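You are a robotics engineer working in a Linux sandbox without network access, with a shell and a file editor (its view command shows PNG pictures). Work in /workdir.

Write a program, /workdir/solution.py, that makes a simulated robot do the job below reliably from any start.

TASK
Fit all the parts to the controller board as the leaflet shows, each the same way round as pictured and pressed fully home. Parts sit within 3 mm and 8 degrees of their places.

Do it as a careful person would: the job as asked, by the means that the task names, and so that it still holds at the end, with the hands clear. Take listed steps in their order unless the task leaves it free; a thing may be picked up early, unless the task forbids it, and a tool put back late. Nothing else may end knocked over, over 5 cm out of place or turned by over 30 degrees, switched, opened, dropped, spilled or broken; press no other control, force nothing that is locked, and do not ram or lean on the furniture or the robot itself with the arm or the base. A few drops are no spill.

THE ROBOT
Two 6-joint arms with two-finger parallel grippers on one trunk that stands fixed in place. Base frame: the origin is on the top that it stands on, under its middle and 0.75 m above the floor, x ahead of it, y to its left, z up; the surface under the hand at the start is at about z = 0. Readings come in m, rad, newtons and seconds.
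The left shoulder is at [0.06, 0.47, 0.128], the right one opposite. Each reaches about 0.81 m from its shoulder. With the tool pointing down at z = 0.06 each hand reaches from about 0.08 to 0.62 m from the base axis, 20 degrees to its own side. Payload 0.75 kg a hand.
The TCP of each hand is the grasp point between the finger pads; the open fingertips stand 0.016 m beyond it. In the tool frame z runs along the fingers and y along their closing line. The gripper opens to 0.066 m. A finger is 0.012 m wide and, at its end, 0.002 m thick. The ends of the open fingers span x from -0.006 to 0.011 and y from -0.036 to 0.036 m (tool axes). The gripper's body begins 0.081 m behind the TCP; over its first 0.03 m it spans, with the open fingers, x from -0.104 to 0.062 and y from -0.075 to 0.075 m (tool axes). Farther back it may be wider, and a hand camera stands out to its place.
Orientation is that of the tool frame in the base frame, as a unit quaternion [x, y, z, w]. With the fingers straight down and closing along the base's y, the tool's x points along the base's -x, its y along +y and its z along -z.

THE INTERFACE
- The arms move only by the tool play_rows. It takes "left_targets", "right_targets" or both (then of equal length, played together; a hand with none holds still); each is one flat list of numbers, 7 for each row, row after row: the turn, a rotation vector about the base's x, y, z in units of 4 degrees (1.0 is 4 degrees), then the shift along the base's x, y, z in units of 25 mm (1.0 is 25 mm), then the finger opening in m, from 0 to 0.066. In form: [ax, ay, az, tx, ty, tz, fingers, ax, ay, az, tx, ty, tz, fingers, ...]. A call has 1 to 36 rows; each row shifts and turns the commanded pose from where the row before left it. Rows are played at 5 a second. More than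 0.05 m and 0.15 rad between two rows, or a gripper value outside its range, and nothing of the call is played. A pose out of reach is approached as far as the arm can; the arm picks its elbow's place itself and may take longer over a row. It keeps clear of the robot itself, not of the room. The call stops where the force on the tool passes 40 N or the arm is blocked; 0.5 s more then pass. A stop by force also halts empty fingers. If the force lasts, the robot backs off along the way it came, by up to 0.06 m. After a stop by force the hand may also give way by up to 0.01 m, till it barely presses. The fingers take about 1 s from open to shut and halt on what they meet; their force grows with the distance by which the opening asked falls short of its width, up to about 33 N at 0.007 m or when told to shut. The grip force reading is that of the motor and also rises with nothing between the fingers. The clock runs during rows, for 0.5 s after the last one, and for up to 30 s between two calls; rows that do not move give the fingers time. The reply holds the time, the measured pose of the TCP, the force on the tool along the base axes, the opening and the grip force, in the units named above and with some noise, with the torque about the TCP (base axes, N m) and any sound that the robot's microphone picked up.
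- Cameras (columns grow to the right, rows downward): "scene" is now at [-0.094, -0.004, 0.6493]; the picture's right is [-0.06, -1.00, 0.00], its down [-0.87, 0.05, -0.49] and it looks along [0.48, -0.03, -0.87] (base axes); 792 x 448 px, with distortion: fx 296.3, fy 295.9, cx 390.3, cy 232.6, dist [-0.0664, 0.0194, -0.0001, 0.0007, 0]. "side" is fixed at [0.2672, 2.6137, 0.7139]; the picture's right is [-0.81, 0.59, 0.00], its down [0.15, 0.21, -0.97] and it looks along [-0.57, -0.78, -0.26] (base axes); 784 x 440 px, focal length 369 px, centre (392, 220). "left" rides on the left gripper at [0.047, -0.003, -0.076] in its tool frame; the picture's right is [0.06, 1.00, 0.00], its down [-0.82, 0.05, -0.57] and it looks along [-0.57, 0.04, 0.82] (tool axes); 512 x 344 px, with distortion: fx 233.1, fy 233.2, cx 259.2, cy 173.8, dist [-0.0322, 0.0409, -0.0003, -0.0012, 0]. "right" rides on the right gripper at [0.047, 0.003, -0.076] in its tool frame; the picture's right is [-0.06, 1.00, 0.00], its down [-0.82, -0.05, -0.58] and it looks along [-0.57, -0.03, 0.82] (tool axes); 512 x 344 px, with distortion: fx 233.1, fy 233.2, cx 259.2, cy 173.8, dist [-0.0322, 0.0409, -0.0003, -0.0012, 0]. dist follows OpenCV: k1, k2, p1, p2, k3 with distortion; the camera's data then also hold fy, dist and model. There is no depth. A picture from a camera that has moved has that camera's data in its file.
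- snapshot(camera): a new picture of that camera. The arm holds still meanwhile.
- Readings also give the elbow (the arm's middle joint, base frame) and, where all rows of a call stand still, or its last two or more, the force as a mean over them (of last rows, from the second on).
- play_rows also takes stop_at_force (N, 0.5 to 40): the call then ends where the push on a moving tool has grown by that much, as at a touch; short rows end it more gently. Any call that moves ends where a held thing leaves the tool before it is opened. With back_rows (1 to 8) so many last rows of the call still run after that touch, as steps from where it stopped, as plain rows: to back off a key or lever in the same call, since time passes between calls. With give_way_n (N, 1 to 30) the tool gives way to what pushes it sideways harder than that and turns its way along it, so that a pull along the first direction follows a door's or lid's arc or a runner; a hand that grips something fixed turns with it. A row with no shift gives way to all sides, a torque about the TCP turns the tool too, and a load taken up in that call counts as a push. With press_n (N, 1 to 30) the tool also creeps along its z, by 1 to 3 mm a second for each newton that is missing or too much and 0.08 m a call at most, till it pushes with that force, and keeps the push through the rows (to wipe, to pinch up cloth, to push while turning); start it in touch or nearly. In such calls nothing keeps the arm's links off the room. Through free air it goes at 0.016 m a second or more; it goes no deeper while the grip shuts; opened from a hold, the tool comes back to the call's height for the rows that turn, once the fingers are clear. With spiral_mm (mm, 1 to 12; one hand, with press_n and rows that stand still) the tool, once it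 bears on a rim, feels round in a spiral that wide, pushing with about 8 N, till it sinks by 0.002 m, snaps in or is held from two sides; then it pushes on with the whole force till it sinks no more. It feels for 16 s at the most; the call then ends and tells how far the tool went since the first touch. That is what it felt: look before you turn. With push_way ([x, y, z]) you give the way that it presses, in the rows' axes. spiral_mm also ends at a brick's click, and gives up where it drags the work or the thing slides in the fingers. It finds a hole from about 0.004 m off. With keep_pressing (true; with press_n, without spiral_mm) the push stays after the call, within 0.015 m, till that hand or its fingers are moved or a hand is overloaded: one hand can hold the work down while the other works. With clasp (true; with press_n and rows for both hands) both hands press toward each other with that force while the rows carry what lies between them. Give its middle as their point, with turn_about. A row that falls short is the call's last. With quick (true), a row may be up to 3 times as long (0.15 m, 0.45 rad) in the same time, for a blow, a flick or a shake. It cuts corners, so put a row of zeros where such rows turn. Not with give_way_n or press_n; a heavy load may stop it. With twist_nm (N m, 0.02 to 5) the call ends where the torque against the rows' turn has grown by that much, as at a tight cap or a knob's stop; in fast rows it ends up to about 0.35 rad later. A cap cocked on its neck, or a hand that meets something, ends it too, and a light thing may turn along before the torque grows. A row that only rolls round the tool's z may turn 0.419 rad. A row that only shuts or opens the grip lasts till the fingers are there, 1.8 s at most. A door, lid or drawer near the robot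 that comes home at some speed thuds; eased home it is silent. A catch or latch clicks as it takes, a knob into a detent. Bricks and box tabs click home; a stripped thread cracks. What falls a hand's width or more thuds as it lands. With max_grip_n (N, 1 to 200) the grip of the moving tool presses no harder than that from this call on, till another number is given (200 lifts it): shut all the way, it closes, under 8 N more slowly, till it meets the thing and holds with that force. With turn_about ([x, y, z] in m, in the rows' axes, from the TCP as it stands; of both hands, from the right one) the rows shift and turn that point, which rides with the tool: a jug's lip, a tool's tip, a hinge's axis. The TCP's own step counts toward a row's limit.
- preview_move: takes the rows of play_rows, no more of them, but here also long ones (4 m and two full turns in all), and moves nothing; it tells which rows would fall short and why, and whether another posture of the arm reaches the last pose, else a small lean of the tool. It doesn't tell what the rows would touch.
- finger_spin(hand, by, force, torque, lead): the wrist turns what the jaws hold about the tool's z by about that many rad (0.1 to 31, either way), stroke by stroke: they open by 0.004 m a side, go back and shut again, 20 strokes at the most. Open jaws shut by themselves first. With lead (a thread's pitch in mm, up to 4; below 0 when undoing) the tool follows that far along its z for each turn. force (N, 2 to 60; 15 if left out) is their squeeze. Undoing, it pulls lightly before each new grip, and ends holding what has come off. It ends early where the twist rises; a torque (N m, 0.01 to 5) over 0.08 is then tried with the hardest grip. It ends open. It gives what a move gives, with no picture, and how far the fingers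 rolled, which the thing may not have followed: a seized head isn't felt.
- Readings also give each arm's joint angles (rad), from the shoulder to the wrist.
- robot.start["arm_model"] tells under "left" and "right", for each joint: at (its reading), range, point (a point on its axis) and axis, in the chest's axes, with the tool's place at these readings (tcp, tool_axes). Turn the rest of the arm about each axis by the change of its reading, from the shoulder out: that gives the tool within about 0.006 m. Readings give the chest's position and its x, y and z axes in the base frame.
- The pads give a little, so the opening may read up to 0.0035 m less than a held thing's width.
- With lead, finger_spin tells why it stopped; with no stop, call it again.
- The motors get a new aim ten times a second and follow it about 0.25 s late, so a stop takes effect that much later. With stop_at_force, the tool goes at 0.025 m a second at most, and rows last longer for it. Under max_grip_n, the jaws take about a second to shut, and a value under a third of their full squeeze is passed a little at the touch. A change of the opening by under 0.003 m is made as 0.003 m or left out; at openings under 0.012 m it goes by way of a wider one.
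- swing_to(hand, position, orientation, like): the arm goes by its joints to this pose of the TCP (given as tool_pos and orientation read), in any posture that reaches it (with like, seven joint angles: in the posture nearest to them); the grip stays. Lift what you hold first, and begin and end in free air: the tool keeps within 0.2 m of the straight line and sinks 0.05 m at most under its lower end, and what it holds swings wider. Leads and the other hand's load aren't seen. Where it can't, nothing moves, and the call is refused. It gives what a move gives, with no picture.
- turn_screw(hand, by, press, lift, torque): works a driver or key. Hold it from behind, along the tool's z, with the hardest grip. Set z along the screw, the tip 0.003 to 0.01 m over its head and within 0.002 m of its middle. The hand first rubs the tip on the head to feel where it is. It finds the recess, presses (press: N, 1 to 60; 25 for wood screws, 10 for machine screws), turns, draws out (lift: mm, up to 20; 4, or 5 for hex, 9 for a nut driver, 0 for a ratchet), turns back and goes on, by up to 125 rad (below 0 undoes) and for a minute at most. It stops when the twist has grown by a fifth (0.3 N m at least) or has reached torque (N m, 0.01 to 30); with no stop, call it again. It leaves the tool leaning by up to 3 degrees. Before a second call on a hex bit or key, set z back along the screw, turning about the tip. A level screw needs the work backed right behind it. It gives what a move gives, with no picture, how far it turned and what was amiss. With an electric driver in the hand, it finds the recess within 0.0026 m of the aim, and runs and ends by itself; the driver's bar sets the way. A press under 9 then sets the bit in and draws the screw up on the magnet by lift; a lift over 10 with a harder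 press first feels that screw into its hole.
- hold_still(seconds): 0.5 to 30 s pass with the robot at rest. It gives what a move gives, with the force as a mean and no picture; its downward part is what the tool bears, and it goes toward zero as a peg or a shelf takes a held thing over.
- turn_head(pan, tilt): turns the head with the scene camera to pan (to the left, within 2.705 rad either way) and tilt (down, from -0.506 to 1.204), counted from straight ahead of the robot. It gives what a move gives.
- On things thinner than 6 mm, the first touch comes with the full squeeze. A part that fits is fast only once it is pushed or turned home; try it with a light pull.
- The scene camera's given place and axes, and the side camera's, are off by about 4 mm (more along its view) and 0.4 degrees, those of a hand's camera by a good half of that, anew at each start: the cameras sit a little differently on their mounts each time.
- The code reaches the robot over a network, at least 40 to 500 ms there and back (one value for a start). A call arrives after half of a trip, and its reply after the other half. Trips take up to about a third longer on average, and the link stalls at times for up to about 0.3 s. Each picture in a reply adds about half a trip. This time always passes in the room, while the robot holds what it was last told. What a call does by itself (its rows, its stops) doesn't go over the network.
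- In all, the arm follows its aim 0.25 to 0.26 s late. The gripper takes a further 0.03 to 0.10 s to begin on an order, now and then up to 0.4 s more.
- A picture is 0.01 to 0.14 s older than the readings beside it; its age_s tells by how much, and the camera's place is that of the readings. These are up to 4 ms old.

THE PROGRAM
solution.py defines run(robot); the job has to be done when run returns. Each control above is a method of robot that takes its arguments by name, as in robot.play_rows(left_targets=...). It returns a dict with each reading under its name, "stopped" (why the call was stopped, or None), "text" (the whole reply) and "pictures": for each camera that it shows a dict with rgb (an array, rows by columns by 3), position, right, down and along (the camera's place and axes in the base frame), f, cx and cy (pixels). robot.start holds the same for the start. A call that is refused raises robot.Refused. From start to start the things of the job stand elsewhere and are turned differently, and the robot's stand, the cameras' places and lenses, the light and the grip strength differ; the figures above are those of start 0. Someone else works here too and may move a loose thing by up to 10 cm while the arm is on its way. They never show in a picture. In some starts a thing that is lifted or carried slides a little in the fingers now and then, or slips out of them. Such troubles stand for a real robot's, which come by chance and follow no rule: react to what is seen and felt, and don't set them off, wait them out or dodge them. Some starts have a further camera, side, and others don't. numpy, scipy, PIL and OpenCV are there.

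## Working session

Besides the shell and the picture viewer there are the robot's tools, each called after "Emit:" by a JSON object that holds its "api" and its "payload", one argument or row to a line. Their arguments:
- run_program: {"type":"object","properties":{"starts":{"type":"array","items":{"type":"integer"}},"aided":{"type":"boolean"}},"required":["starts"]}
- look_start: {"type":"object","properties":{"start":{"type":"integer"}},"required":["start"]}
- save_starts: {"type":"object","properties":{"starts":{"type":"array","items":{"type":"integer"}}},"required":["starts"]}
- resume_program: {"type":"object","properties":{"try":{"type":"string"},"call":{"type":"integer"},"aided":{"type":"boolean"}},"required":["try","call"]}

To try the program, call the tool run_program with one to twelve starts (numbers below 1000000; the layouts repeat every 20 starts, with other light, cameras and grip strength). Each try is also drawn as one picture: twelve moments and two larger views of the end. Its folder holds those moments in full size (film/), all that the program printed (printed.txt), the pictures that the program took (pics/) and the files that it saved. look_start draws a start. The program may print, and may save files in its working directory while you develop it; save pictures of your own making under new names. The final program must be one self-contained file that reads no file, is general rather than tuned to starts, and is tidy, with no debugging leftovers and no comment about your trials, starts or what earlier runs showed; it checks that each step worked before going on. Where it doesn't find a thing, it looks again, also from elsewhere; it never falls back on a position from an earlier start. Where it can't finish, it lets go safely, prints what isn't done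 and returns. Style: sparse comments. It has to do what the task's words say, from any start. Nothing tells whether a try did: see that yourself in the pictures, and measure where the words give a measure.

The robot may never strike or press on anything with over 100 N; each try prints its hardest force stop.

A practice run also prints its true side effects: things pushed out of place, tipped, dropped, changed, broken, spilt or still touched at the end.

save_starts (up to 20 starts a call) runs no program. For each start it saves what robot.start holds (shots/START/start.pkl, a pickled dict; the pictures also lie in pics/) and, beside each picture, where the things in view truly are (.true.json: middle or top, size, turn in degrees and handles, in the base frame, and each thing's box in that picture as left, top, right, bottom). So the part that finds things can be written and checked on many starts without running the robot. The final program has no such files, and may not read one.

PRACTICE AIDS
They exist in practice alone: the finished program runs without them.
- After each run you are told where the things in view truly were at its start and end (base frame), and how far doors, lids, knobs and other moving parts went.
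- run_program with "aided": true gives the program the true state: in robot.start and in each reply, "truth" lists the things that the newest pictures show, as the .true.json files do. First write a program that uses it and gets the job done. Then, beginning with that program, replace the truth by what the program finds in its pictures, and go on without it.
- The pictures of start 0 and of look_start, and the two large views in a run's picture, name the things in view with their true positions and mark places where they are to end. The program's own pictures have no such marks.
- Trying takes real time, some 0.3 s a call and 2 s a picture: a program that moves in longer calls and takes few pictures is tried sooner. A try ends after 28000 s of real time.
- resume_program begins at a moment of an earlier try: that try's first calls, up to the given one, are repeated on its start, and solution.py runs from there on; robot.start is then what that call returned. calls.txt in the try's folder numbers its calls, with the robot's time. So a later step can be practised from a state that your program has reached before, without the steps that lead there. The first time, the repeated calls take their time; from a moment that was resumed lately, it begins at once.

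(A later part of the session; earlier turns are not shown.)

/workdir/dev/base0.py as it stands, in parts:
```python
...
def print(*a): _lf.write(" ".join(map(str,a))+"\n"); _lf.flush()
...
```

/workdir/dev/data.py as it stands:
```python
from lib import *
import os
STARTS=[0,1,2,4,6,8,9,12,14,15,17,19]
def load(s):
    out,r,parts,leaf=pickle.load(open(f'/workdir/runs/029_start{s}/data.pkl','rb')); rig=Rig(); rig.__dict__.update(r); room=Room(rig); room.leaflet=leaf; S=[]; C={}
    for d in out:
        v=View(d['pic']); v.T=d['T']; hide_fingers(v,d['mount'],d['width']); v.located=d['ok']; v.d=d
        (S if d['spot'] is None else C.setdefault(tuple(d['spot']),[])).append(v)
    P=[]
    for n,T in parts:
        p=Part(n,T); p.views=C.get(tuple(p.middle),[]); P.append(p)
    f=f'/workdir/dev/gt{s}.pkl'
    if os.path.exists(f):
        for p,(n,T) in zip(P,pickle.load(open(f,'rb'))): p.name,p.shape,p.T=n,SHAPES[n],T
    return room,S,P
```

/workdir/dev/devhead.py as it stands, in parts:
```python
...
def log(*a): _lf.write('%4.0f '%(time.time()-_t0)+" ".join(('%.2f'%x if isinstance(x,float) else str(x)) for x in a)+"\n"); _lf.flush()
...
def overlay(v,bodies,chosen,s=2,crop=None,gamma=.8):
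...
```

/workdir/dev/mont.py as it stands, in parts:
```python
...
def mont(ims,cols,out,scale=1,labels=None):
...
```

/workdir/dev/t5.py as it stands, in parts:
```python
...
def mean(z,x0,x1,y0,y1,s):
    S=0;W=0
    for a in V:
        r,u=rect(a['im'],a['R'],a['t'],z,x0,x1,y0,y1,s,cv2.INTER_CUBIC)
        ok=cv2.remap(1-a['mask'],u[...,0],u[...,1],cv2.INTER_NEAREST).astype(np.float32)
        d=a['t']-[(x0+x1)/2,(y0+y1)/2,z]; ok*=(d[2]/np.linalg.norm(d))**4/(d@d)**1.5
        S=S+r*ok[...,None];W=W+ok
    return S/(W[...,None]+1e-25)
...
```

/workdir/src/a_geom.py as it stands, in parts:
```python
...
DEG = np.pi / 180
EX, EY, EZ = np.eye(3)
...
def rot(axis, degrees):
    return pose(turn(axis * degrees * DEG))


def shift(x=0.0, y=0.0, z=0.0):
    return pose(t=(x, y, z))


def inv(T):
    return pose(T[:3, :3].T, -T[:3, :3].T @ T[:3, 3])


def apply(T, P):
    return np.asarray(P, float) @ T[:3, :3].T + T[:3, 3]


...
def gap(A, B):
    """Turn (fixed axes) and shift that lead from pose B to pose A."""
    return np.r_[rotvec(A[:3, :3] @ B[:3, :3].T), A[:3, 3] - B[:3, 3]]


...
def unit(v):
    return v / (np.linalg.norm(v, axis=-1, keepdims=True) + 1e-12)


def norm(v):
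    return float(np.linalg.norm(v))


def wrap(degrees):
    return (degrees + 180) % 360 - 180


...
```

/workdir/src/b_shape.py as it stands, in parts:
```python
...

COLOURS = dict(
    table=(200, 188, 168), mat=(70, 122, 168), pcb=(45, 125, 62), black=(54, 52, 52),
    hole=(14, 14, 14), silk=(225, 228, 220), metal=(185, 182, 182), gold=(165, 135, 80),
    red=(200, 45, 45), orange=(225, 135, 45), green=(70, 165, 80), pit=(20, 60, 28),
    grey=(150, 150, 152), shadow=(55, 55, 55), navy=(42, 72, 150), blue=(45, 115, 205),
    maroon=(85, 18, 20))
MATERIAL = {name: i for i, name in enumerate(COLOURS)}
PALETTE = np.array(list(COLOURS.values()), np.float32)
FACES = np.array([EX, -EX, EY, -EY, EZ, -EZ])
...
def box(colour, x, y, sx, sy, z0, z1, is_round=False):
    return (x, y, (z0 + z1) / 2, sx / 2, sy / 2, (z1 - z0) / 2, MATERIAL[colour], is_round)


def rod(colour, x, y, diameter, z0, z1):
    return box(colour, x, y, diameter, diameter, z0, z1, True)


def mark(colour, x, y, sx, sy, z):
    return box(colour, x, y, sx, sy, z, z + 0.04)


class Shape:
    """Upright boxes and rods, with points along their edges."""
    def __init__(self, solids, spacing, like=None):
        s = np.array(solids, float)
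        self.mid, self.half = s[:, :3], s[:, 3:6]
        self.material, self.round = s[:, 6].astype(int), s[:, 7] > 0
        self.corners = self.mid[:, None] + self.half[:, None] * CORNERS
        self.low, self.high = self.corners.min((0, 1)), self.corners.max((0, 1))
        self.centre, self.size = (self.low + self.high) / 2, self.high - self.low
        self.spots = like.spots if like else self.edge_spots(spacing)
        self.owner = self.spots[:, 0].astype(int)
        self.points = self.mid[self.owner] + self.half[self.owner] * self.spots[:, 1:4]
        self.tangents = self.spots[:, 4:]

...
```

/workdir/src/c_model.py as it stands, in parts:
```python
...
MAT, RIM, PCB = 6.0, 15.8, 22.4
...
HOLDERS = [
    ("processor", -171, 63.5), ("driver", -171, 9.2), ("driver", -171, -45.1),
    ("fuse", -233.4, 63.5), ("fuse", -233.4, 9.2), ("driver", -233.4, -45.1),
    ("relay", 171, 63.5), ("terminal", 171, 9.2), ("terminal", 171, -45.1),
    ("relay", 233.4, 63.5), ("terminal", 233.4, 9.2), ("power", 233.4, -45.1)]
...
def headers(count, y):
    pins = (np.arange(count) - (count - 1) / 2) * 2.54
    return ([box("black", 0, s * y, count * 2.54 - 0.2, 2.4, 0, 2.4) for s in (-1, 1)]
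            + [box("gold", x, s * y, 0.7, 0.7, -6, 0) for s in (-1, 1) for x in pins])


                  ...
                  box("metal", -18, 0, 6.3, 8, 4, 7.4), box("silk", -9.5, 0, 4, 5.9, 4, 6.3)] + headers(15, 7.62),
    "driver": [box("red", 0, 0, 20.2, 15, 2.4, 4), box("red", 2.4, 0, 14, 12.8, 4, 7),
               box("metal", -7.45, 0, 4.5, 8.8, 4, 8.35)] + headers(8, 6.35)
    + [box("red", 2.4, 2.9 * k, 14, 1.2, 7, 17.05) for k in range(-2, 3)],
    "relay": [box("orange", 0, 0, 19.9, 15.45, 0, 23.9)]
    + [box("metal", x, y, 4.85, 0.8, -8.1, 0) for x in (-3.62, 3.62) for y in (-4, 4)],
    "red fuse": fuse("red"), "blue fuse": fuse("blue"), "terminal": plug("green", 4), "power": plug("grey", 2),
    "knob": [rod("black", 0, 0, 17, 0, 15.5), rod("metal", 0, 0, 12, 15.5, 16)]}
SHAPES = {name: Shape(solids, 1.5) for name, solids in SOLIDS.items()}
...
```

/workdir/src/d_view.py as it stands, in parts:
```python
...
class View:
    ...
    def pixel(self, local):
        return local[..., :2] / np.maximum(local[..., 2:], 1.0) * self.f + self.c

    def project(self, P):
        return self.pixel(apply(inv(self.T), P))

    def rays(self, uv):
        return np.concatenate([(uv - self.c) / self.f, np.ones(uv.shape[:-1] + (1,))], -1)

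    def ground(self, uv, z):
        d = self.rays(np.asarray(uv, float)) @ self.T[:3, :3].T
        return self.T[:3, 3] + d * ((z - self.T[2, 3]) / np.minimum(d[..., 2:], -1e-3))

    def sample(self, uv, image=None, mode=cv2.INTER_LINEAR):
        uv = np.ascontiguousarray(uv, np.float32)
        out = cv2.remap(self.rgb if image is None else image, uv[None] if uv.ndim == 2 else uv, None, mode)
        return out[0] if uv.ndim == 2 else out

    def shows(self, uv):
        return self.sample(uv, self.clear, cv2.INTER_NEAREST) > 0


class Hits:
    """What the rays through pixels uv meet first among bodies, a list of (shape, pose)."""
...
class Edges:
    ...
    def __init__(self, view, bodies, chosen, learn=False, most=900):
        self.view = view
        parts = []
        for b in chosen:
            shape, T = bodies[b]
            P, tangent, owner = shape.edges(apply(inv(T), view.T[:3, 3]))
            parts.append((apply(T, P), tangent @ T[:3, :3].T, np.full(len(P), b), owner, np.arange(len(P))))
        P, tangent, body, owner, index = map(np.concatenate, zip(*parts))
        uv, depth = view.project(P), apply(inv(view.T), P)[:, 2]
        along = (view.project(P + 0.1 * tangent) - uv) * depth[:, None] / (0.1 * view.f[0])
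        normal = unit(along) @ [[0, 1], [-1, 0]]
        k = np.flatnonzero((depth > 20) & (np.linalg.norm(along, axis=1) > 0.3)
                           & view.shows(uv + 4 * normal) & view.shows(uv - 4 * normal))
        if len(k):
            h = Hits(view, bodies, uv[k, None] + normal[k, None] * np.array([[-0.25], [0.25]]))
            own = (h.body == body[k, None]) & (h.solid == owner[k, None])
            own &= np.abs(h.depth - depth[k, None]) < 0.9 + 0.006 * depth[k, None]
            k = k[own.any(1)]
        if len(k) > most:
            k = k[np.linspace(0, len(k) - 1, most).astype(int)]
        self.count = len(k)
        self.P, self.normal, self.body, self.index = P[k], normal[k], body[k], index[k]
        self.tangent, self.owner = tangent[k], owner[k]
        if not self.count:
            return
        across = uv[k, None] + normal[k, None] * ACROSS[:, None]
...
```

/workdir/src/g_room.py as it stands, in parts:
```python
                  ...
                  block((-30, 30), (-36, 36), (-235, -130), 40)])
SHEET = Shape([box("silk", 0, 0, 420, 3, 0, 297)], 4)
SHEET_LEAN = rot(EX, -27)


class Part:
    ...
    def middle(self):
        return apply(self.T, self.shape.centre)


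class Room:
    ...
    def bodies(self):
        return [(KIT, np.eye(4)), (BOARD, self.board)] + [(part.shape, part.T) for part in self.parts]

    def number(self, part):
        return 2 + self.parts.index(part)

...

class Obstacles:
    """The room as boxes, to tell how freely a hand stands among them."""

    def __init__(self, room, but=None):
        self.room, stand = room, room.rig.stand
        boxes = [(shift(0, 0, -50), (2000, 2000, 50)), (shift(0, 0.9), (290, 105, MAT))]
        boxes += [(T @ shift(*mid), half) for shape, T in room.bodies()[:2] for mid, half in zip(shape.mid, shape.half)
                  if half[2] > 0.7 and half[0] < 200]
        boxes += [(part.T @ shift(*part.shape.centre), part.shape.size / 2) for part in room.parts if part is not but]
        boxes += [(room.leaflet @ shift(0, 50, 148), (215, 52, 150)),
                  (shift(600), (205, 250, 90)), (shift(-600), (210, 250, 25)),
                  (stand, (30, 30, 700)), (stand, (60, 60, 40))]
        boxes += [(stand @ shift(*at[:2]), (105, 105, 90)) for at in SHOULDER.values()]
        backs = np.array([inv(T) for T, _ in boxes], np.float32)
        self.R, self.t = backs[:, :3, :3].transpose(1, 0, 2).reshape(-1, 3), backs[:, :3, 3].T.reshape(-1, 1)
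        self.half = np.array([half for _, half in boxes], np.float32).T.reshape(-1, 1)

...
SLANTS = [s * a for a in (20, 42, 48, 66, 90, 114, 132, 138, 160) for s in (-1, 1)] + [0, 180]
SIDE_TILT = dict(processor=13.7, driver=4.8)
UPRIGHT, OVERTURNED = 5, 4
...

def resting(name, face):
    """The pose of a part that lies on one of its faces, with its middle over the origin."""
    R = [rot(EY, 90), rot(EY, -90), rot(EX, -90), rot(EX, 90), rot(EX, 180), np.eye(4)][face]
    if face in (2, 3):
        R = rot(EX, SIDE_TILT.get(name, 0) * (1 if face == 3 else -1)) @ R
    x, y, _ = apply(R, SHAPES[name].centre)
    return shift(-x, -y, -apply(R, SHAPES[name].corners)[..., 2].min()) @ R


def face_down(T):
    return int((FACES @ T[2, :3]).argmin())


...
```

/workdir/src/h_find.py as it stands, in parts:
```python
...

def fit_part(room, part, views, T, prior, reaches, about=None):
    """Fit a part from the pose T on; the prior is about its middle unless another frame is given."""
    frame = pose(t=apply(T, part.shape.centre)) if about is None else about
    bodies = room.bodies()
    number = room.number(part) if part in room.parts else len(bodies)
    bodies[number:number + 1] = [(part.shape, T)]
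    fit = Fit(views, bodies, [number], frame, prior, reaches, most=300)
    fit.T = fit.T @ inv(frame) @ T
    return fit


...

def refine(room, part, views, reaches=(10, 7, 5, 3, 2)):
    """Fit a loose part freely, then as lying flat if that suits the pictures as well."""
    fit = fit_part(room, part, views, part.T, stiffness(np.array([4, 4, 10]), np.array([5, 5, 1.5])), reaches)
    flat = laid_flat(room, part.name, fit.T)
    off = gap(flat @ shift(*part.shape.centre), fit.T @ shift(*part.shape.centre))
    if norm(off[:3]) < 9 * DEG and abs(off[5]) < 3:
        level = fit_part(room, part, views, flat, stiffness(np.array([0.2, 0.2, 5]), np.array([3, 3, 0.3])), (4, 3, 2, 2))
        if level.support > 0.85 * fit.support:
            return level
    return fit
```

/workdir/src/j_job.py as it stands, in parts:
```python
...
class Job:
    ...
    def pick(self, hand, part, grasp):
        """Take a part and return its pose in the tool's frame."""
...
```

View /workdir/v/a.png

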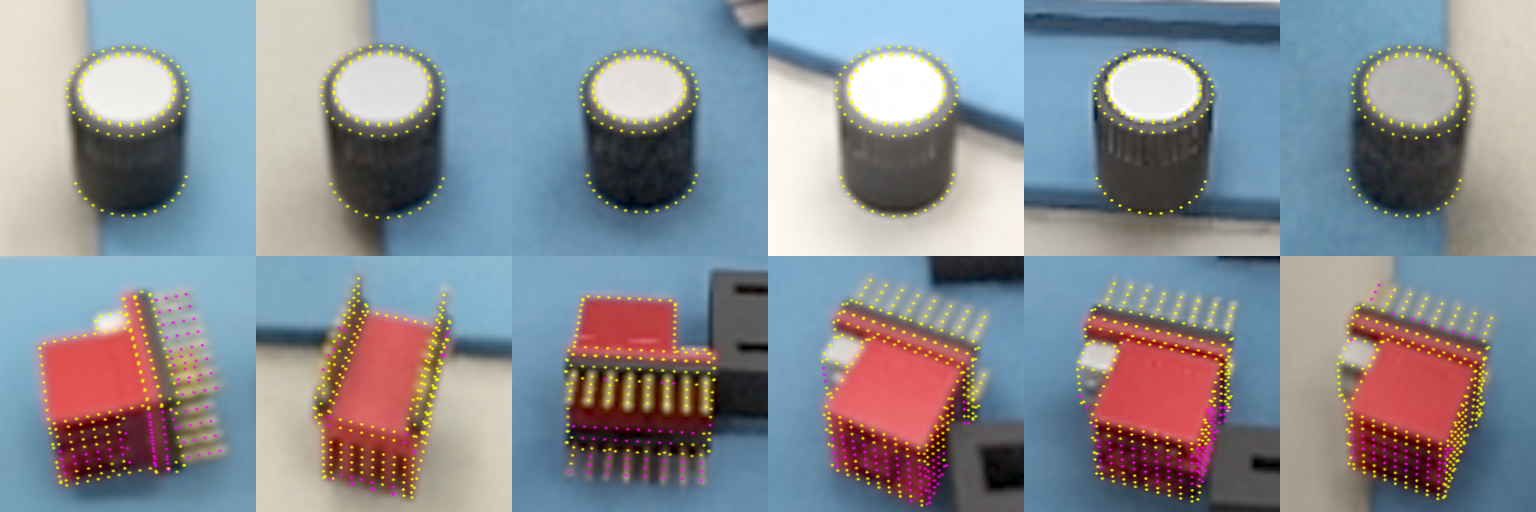

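```bash
cd /workdir && export OMP_NUM_THREADS=1 && python3 - <<'E'
s=open('src/c_model.py').read()
a=s.index('    "driver": [box'); b=s.index('    "relay": [box')
s=s[:a]+'''    "driver": [box("red", 0, 0, 20.2, 15, 2.4, 4), box("red", 2.4, 0, 14, 12.8, 4, 17),
               box("metal", -7.4, 0, 4.6, 8.8, 4, 8.4)] + headers(8, 6.35)
    + [box("maroon", 2.4, y, 14.08, 1.5, 7.3, 17.04) for y in (-4.5, -1.5, 1.5, 4.5)],
'''+s[b:]
s=s.replace('rod("black", 0, 0, 17, 0, 15.5), rod("metal", 0, 0, 12, 15.5, 16)','rod("black", 0, 0, 16.8, 0, 15.6), rod("metal", 0, 0, 13.2, 15.6, 16)')
open('src/c_model.py','w').write(s)
s=open('src/d_view.py').read()
s=s.replace('''            own &= np.abs(h.depth - depth[k, None]) < 0.9 + 0.006 * depth[k, None]
''','''            own &= np.abs(h.depth - depth[k, None]) < (0.9 + 0.006 * depth + 3 * outline)[k, None]
''').replace('''owner, np.arange(len(P))))
        P, tangent, body, owner, index = map(np.concatenate, zip(*parts))''','''owner, np.arange(len(P)),
                          np.arange(len(P)) >= len(shape.points)))
        P, tangent, body, owner, index, outline = map(np.concatenate, zip(*parts))''')
open('src/d_view.py','w').write(s)
E
cat > dev/t28.py <<'E'
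from data import *
import collections
C=collections.defaultdict(list); names=list(COLOURS)
A=np.array([[1,1,1],[1.5,0,-1.5],[-1,2,-1]]).T/3
for s in STARTS:
    room,S,P=load(s)
    if s==6:
        for p in P:
            if 'fuse' in p.name and p.middle[1]<60: p.name='blue fuse'; p.shape=SHAPES[p.name]
        pickle.dump([(p.name,p.T) for p in P],open(f'dev/gt{s}.pkl','wb'))
    room.parts=P; row=[]
    for p in P:
        for v in p.views:
            if not v.located: continue
            uv=np.mgrid[0:344:2,0:512:2][::-1].transpose(1,2,0).astype(float); h=Hits(v,room.bodies(),uv); L=np.log(v.rgb[::2,::2]+12)@A
            key=(h.body*40+h.material).astype(np.float32); inner=(cv2.erode(key,np.ones((3,3)))==cv2.dilate(key,np.ones((3,3))))&(v.clear[::2,::2]>0)
            G=v.T[:3,3]+(v.rays(uv)@v.T[:3,:3].T)*h.depth.clip(0,1e4)[...,None]; inner&=(np.abs(G[...,0])<380)&(np.abs(G[...,1])<130)&(h.body>=0)
            t,m=[np.median(L[inner&(h.material==MATERIAL[k])&(h.up>.9)],0) if (inner&(h.material==MATERIAL[k])).sum()>200 else None for k in('table','mat')]
            if t is None or m is None: continue
            row.append(np.r_[t,m-t]); g=(t+m)/2
            for b in [0,1,room.number(p)]:
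                for k in np.unique(h.material[inner&(h.body==b)]):
                    x=L[inner&(h.body==b)&(h.material==k)]-g; C[(['kit','board',p.name][min(b,2)],names[k])].append(x[np.random.permutation(len(x))[:150]])
    print(s,np.mean(row,0),np.std(row,0))
g0=(np.log(PALETTE[:2]+12)@A).mean(0)
for k,x in sorted(C.items()):
    x=np.vstack(x)
    if len(x)>40: print('%-22s'%' '.join(k),*[np.percentile(x[:,i],[3,50,97]) for i in range(3)],'nom',np.log(np.array(COLOURS[k[1]])+12)@A-g0, (np.exp((np.median(x,0)+g0)@np.linalg.inv(A))-12).round())
E
python3 dev/t28.py
```

```text
0 [ 5.19  0.09  0.02 -0.37 -0.41  0.05] [0.12 0.01 0.   0.11 0.02 0.  ]
1 [ 5.13  0.08  0.02 -0.37 -0.44  0.04] [0.1  0.01 0.   0.15 0.02 0.  ]
2 [ 5.1   0.1   0.01 -0.42 -0.45  0.05] [0.13 0.01 0.   0.13 0.01 0.  ]
4 [ 5.41  0.06  0.01 -0.35 -0.39  0.05] [0.12 0.01 0.   0.1  0.02 0.  ]
6 [ 5.14  0.07  0.01 -0.36 -0.42  0.05] [0.1  0.01 0.   0.13 0.02 0.  ]
8 [ 5.17  0.03  0.03 -0.38 -0.42  0.05] [0.11 0.04 0.01 0.1  0.02 0.  ]
9 [ 5.17  0.06  0.01 -0.43 -0.44  0.05] [0.1  0.02 0.   0.15 0.01 0.  ]
12 [ 5.1   0.08  0.03 -0.37 -0.43  0.05] [0.1  0.01 0.   0.13 0.02 0.  ]
14 [ 5.19  0.12  0.01 -0.37 -0.43  0.04] [0.09 0.01 0.   0.13 0.01 0.  ]
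15 [ 5.18  0.08  0.03 -0.39 -0.43  0.05] [0.14 0.03 0.   0.13 0.02 0.  ]
17 [ 5.05  0.1   0.02 -0.38 -0.44  0.04] [0.09 0.02 0.   0.12 0.01 0.  ]
19 [ 5.31  0.06  0.02 -0.32 -0.4   0.05] [0.11 0.01 0.   0.16 0.02 0.  ]
blue fuse blue         [-1.3  -0.24 -0.1 ] [-0.65 -0.49 -0.3 ] [-0.02  0.09  0.12] nom [-0.3  -0.51  0.05] [ 48. 128. 210.]
blue fuse metal        [0.12 0.24 0.55] [0.11 0.15 0.17] [-0.05 -0.04 -0.03] nom [ 0.22  0.16 -0.05] [186. 189. 190.]
board black            [-2.2  -1.37 -0.66] [0.08 0.15 0.18] [-0.06 -0.01  0.15] nom [-0.89  0.17 -0.05] [27. 29. 28.]
board green            [-1.54 -1.04 -0.41] [-0.04  0.01  0.07] [0.39 0.51 0.62] nom [-0.36  0.1   0.43] [25. 85. 37.]
board grey             [-1.36 -0.74  0.24] [0.1  0.13 0.16] [-0.03  0.03  0.11] nom [ 0.03  0.15 -0.04] [59. 69. 62.]
board metal            [-1.53 -0.36  0.46] [-0.24  0.15  0.2 ] [-0.05 -0.03  0.07] nom [ 0.22  0.16 -0.05] [96. 99. 97.]
board pcb              [-0.89 -0.49  0.11] [-0.21 -0.01  0.13] [0.09 0.38 0.62] nom [-0.64  0.03  0.46] [ 55. 135.  80.]
board pit              [-2.13 -1.66 -1.34] [-0.07  0.03  0.14] [0.28 0.51 0.67] nom [-1.25  0.04  0.43] [ 8. 40. 14.]
board shadow           [-1.92 -1.23 -0.79] [0.09 0.12 0.16] [-0.07 -0.03  0.01] nom [-0.85  0.16 -0.04] [32. 34. 35.]
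kit black              [-2.22 -1.22 -0.63] [-0.05  0.13  0.18] [-0.09 -0.05 -0.  ] nom [-0.89  0.17 -0.05] [34. 34. 36.]
kit hole               [-2.51 -2.19 -0.82] [0.03 0.14 0.2 ] [-0.11 -0.04  0.02] nom [-1.8   0.16 -0.04] [5. 6. 6.]
kit mat                [-0.74 -0.18  0.03] [-0.26 -0.21 -0.16] [0.   0.02 0.04] nom [-0.23 -0.24  0.02] [ 76. 128. 172.]
kit metal              [-0.38 -0.17  0.5 ] [-0.26 -0.21  0.18] [-0.05  0.02  0.04] nom [ 0.22  0.16 -0.05] [ 77. 129. 173.]
kit table              [-0.12  0.2   0.37] [0.19 0.21 0.24] [-0.03 -0.02 -0.01] nom [ 0.23  0.24 -0.02] [189. 183. 168.]
knob black             [-1.99 -1.5   0.53] [-0.03  0.14  0.21] [-0.08 -0.04 -0.  ] nom [-0.89  0.17 -0.05] [22. 23. 24.]
knob metal             [-0.13  0.36  0.51] [0.13 0.14 0.21] [-0.05 -0.04 -0.02] nom [ 0.22  0.16 -0.05] [210. 214. 216.]
power grey             [-1.4  -0.    0.23] [-0.21  0.13  0.16] [-0.06 -0.04  0.02] nom [ 0.03  0.15 -0.04] [141. 145. 149.]
processor metal        [-0.78  0.27  0.57] [-0.23  0.14  0.17] [-0.12 -0.04 -0.03] nom [ 0.22  0.16 -0.05] [190. 194. 196.]
processor navy         [-0.79 -0.48 -0.24] [-0.5  -0.37 -0.04] [-0.13 -0.09 -0.05] nom [-0.56 -0.39 -0.11] [ 47.  80. 156.]
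processor silk         [-0.2   0.45  0.56] [0.14 0.16 0.18] [-0.05 -0.04 -0.03] nom [ 0.41  0.17 -0.03] [236. 236. 234.]
red fuse metal         [0.08 0.24 0.52] [0.13 0.15 0.17] [-0.05 -0.04 -0.03] nom [ 0.22  0.16 -0.05] [187. 188. 188.]
red fuse red           [-1.43 -0.59 -0.45] [0.7  0.87 0.94] [-0.5  -0.43 -0.36] nom [-0.58  0.81 -0.48] [205.  47.  40.]
relay metal            [-0.92  0.2   0.51] [0.13 0.16 0.35] [-0.08 -0.04 -0.03] nom [ 0.22  0.16 -0.05] [181. 180. 180.]
relay orange           [-1.43 -0.31 -0.08] [0.51 0.85 1.12] [-0.1   0.13  0.27] nom [-0.22  0.87  0.12] [200. 126.  41.]
terminal green         [-1.61 -0.36 -0.14] [-0.14  0.02  0.08] [0.31 0.41 0.6 ] nom [-0.36  0.1   0.43] [ 65. 160.  88.]
```

```bash
cd /workdir && export OMP_NUM_THREADS=1 && python3 - <<'E'
s=open('src/b_shape.py').read()
a=s.index('COLOURS = dict('); b=s.index('MATERIAL = ')
s=s[:a]+'''COLOURS = dict(
    table=(189, 183, 168), mat=(76, 128, 172), pcb=(50, 133, 76), black=(52, 52, 54), hole=(12, 12, 12),
    silk=(228, 228, 226), metal=(187, 188, 189), gold=(175, 150, 85), red=(205, 47, 42), maroon=(85, 18, 20),
    orange=(215, 135, 44), green=(65, 160, 88), pit=(15, 55, 22), grey=(141, 145, 149), shadow=(50, 50, 52),
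    navy=(47, 80, 156), blue=(48, 128, 210))
'''+s[b:]
s=s.replace('''        s = np.array(solids, float)
''','''        self.solids = s = np.array(solids, float)
''')
open('src/b_shape.py','w').write(s)

s=open('src/g_room.py').read()
s=s.replace('''SHEET = Shape([box("silk", 0, 0, 420, 3, 0, 297)], 4)
SHEET_LEAN = rot(EX, -27)
''','''SHEET = Shape([box("silk", 0, 150, 420, 294, -3, 0), box("shadow", 0, 1.5, 420, 3, -3, 0),
               mark("grey", 128, 49.5, 100, 71, 0), mark("pcb", 128, 49.5, 91, 62, 0.04)], 5)
SHEET_LEAN = rot(EX, 63)
''').replace("boxes += [(room.leaflet @ shift(0, 50, 148), (215, 52, 150)),","boxes += [(room.leaflet @ shift(0, 148, -50), (215, 150, 52)),")
a=s.index('def resting('); b=s.index('def face_down')
s=s[:a]+'''def resting(name, face):
    """The pose of a part that lies on one of its faces, with its middle over the origin."""
    axis, angle = [(EY, 90), (EY, -90), (EX, -90), (EX, 90), (EX, 180), (EX, 0)][face]
    R = rot(axis, angle + np.sign(angle) * SLOPES.get((name, face), 0))
    x, y, _ = apply(R, SHAPES[name].centre)
    return shift(-x, -y, -apply(R, SHAPES[name].corners)[..., 2].min()) @ R


'''+s[b:]
s=s.replace("SIDE_TILT = dict(processor=13.7, driver=4.8)",'SLOPES = {("processor", 2): 13.7, ("processor", 3): 13.7, ("driver", 0): 3, ("driver", 1): 30.7,\n          ("driver", 2): 4.8, ("driver", 3): 4.8}')
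open('src/g_room.py','w').write(s)

s=open('src/h_find.py').read()
s+='''TONE = np.array([[1, 1, 1], [1.5, 0, -1.5], [-1, 2, -1]], np.float32).T / 3  # brightness and two hues
NOMINAL = np.log(PALETTE + 12) @ TONE
LOW, HIGH = (pick(0.8 * NOMINAL, 1.15 * NOMINAL) + np.float32(s * 0.015) for pick, s in ((np.minimum, -1), (np.maximum, 1)))
LOW[:, 0], HIGH[:, 0] = NOMINAL[:, 0] - 0.5, NOMINAL[:, 0] + 0.3
MAIN_COLOUR = {"processor": "navy", "relay": "orange", "driver": "red", "red fuse": "red", "blue fuse": "blue",
               "terminal": "green", "knob": "black", "power": "grey"}
LYING = dict(processor=(2, 3, 4, 5), driver=range(6), knob=(0, 4, 5))
OUTLINES = {name: Shape(shape.solids[(shape.half.prod(1) > 1.5) & (shape.material != MATERIAL["maroon"])], 9)
            for name, shape in SHAPES.items()}


def tones(view, room, uv):
    """Brightness and hues at pixels, as they would be under the palette's light."""
    if not hasattr(view, "light"):
        grid = np.mgrid[6:view.w:12, 6:view.h:12].reshape(2, -1).T.astype(float)
        hits, P = Hits(view, room.bodies(), grid), view.ground(grid, 0)
        plain = view.shows(grid) & (hits.body >= 0) & (hits.material < 2) & (np.abs(P[:, :2] + (0, 40)) < (390, 165)).all(1)
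        light = np.log(view.sample(grid) + 12) @ TONE - NOMINAL[hits.material]
        view.light = np.median(light[plain], 0) if plain.any() else np.zeros(3, np.float32)
    return np.log(view.sample(uv) + 12) @ TONE - view.light


class Patch:
    """A view drawn onto a level grid, with how much better a material explains each cell than the known room."""

    def __init__(self, view, room, but, middle, half, cell):
        X, Y = np.meshgrid(*(np.arange(-round(h / cell), round(h / cell) + 1) * cell for h in half))
        self.P = middle + np.stack([X, Y, 0 * X], -1)
        local = apply(inv(view.T), self.P)
        self.view, self.uv = view, view.pixel(local)
        self.tone = tones(view, room, self.uv)
        self.noise = np.float32((0.12, 0.012, 0.012)) + np.exp(-self.tone[..., :1]) * np.float32((0, 2, 2))
        bodies = [body for body in room.bodies() if but is None or body[1] is not but.T]
        self.hits = h = Hits(view, bodies + [(SHEET, room.leaflet)], self.uv)
        known = (h.body < len(bodies)) & (np.abs(view.ground(self.uv, 0)[..., 0]) < 405)
        self.shown = view.shows(self.uv) & (local[..., 2] > 20)
        near = np.ones((2 * round(1.7 / cell) + 1,) * 2)
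        self.odd = known * self.misfit(cv2.erode(self.lowest(h.material, h.up), near), cv2.dilate(HIGH[h.material], near))
        self.gains = {}

    @staticmethod
    def lowest(material, up):
        return LOW[material] - np.multiply.outer(1 - up.clip(0), np.float32((0.9, 0, 0)))

    def misfit(self, low, high):
        out = np.sum((np.maximum(0, np.maximum(low - self.tone, self.tone - high)) / self.noise) ** 2, -1)
        return out / (out + 6)

    def gain(self, material):
        if material not in self.gains:
            misfit = self.misfit(self.lowest(material, np.float32(0.3)), HIGH[material])
            self.gains[material] = (self.shown * (self.odd - 0.7 * misfit)).astype(np.float32)
        return self.gains[material]

    def scores(self, shape, T, rim):
        """The gain from a body at each shift by up to rim cells."""
        h = Hits(self.view, [(shape, T)], self.uv[rim:-rim, rim:-rim])
        return sum(cv2.matchTemplate(self.gain(m), ((h.material == m) & (h.body == 0)).astype(np.float32), cv2.TM_CCORR)
                   for m in set(shape.material))

    def score(self, shape, T):
        """The gain from a body just there, and the number of cells that it covers."""
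        h = Hits(self.view, [(shape, T)], self.uv)
        covered = (h.depth < self.hits.depth + 2) & (h.body == 0) & self.shown
        near = np.ones((2, 2))
        material = np.where(covered, h.material, self.hits.material)
        misfit = self.misfit(self.lowest(h.material, h.up), HIGH[h.material])
        return np.array([np.sum(covered * (self.odd - 0.7 * misfit)), covered.sum()])


def clear_views(views, spot, most):
    """The views that show a spot largest."""
    around = spot + 9 * FACES
    size = [view.shows(view.project(around)).mean() ** 3 * unit(view.T[:3, 3] - spot)[2] / norm(view.T[:3, 3] - spot) ** 2
            * (apply(inv(view.T), spot)[2] > 30) for view in views]
    return [views[k] for k in np.argsort(size)[::-1][:most] if size[k] > 0.2 * max(size)]


def identify(room, names, spot, views, but=None, reach=10, tries=4):
    """Which of the named parts lies near a spot, and how: the best fit, with its name and its merit."""
    floor, cell = float(room.floor(spot)), 1.0
    half, rim = reach + (34 if "processor" in names else 24), round(reach / cell)
    patches = [Patch(view, room, but, np.r_[spot[:2], floor + 7], (half, half), cell) for view in views]
    guesses = []
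    for name in names:
        for face in LYING.get(name, (0, 3, 4, 5)):
            rest, options = resting(name, face), []
            for level in room.levels(spot):
                for yaw in range(0, 360, 360 if name == "knob" and face else 15):
                    T = shift(*spot[:2], level) @ rot(EZ, yaw) @ rest
                    _, top, _, at = cv2.minMaxLoc(sum(patch.scores(OUTLINES[name], T, rim) for patch in patches))
                    options.append((top, name, yaw, shift(*(np.array(at) - rim) * cell) @ T))
            for _ in range(2):
                if options:
                    best = max(options, key=lambda option: option[0])
                    guesses.append(best)
                    options = [option for option in options if abs(wrap(option[2] - best[2])) > 60]
    guesses.sort(key=lambda guess: -guess[0])
    fits = []
    for top, name, _, T in guesses[:tries]:
        if not fits or top > 0.7 * guesses[0][0]:
            fit = refine(room, Part(name, T), views, (6, 5, 4, 3, 2), but)
            gain, area = sum(patch.score(SHAPES[name], fit.T) for patch in patches)
            fit.name, fit.gain, fit.share, fit.top = name, gain / len(patches), gain / (area + 20), top / len(patches)
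            fit.merit = fit.gain * (0.3 + fit.quality)
            fits.append(fit)
    fits.sort(key=lambda fit: -fit.merit)
    fits[0].others = fits[1:]  # dev
    return fits[0]


'''
s=s.replace('''def fit_part(room, part, views, T, prior, reaches, about=None):''','''def fit_part(room, part, views, T, prior, reaches, about=None, but=None):''').replace('''    number = room.number(part) if part in room.parts else len(bodies)
''','''    number = room.number(but or part) if (but or part) in room.parts else len(bodies)
''').replace("def refine(room, part, views, reaches=(10, 7, 5, 3, 2)):","def refine(room, part, views, reaches=(10, 7, 5, 3, 2), but=None):").replace("np.array([5, 5, 1.5])), reaches)","np.array([5, 5, 1.5])), reaches, but=but)").replace("np.array([3, 3, 0.3])), (4, 3, 2, 2))","np.array([3, 3, 0.3])), (4, 3, 2, 2), but=but)")
open('src/h_find.py','w').write(s)
s=open('src/g_room.py').read()
s=s.replace('''

class Obstacles:''','''
    def levels(self, spot):
        """The heights at which a part near a spot may rest."""
        found = set(self.floor(spot + 9 * FACES))
        if any(norm(spot[:2] - holder[1:]) < 22 for holder in HOLDERS):
            found |= {MAT + 4, RIM}
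        return found | {PCB + 9} if PCB in found else found


class Obstacles:''')
open('src/g_room.py','w').write(s)
s=open('dev/data.py').read()
s=s.replace("p.views=C.get(tuple(p.middle),[])","p.views=C[min(C,key=lambda c:norm(c-p.middle))]").replace("room.leaflet=leaf","room.leaflet=leaf@rot(EX,90)")
open('dev/data.py','w').write(s)
E
cat > dev/t29.py <<'E'
from data import *
def err(name,T,G):
    c=SHAPES[name].centre; sym=[np.eye(4)]+([] if name in('processor','driver') else [rot(EZ,180)])
    a=min(norm(gap(T@S,G)[:3]) for S in sym)/DEG if name!='knob' else np.arccos((T[:3,2]@G[:3,2]).clip(-1,1))/DEG
    return norm(apply(T,c)-apply(G,c)),a
if __name__=='__main__':
  ims=[];lab=[]; Q=[]
  for s in map(int,sys.argv[1:]):
    room,S,P=load(s); room.parts=P
    for p in P:
        t0=time.time(); names=[n for n in MAIN_COLOUR if MAIN_COLOUR[n]==MAIN_COLOUR[p.name]]
        f=identify(room,names,p.middle+np.r_[np.random.uniform(-5,5,2),0],p.views,p); e=err(p.name,f.T,p.T); bad=f.name!=p.name or e[0]>1.2 or e[1]>5
        riv=[o.merit/f.merit for o in f.others if o.name!=f.name or err(f.name,o.T,f.T)[1]>20]; riv=max(riv,default=0); Q.append((p.name,f.quality,f.share,f.gain,time.time()-t0))
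        if bad or riv>.8 or f.quality<.35 or f.share<.35:
            print(s,p.name,f.name,'err %.1f %.0f'%e,'q %.2f share %.2f gain %.0f top %.0f rival %.2f'%(f.quality,f.share,f.gain,f.top,riv),'face',face_down(f.T),'BAD'*bad)
            if bad: ims.append(overlay(p.views[0],room.bodies()[:2]+[(SHAPES[f.name],f.T)],[2],2.5,(p.middle,90),gamma=.8)); lab.append('%d %s'%(s,f.name))
  for n in SHAPES: q=np.array([x[1:] for x in Q if x[0]==n]); print('  ',n,q.min(0),np.median(q,0))
  if ims: mont(ims,6,'v/e%s.png'%sys.argv[1],1,lab)
E
rm -f v/e*.png; (python3 dev/t29.py 0 1 2 4 6 8 > /tmp/a.txt 2>&1 & python3 dev/t29.py 9 12 14 15 17 19 > /tmp/b.txt 2>&1; wait); cat /tmp/a.txt /tmp/b.txt
```

```text
0 processor processor err 0.1 180 q 0.53 share 0.55 gain 533 top 564 rival 0.99 face 4 BAD
2 driver red fuse err 6.8 1 q 0.21 share 0.24 gain 89 top 91 rival 0.98 face 4 BAD
6 driver driver err 2.3 174 q 0.16 share 0.48 gain 331 top 324 rival 0.96 face 2 BAD
   processor [  0.37   0.39 402.99   3.39] [  0.47   0.49 505.8    3.51]
   driver [ 0.16  0.24 89.33  4.68] [  0.46   0.6  385.96   5.24]
   relay [  0.46   0.42 440.96   1.68] [  0.6    0.69 708.09   1.8 ]
   red fuse [  0.44   0.62 220.53   4.06] [  0.59   0.78 273.11   4.26]
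   blue fuse [  0.44   0.53 194.68   1.33] [  0.54   0.72 246.59   1.38]
   terminal [  0.41   0.76 546.     1.14] [  0.58   0.82 584.62   1.4 ]
   power [  0.47   0.46 189.89   1.07] [  0.53   0.62 268.05   1.37]
   knob [  0.57   0.53 258.23   0.44] [  0.74   0.68 335.51   0.65]
9 relay relay err 0.0 0 q 0.62 share 0.63 gain 633 top 621 rival 0.82 face 3 
12 relay relay err 0.0 1 q 0.54 share 0.56 gain 574 top 553 rival 0.82 face 3 
14 processor processor err 0.1 180 q 0.48 share 0.49 gain 531 top 590 rival 0.99 face 4 BAD
14 power power err 2.6 1 q 0.35 share 0.03 gain 13 top 14 rival -0.02 face 0 BAD
15 relay relay err 0.0 0 q 0.45 share 0.57 gain 584 top 580 rival 0.85 face 3 
Traceback (most recent call last):
  File "/workdir/dev/t29.py", line 15, in <module>
    print(s,p.name,f.name,'err %.1f %.0f'%e,'q %.2f share %.2f gain %.0f top %.0f rival %.2f'%(f.quality,f.share,f.gain,f.top,riv),'face',face_down(f.T),'BAD'*bad)
                                                                                                                                                         ~~~~~^~~~
TypeError: can't multiply sequence by non-int of type 'numpy.bool'
```

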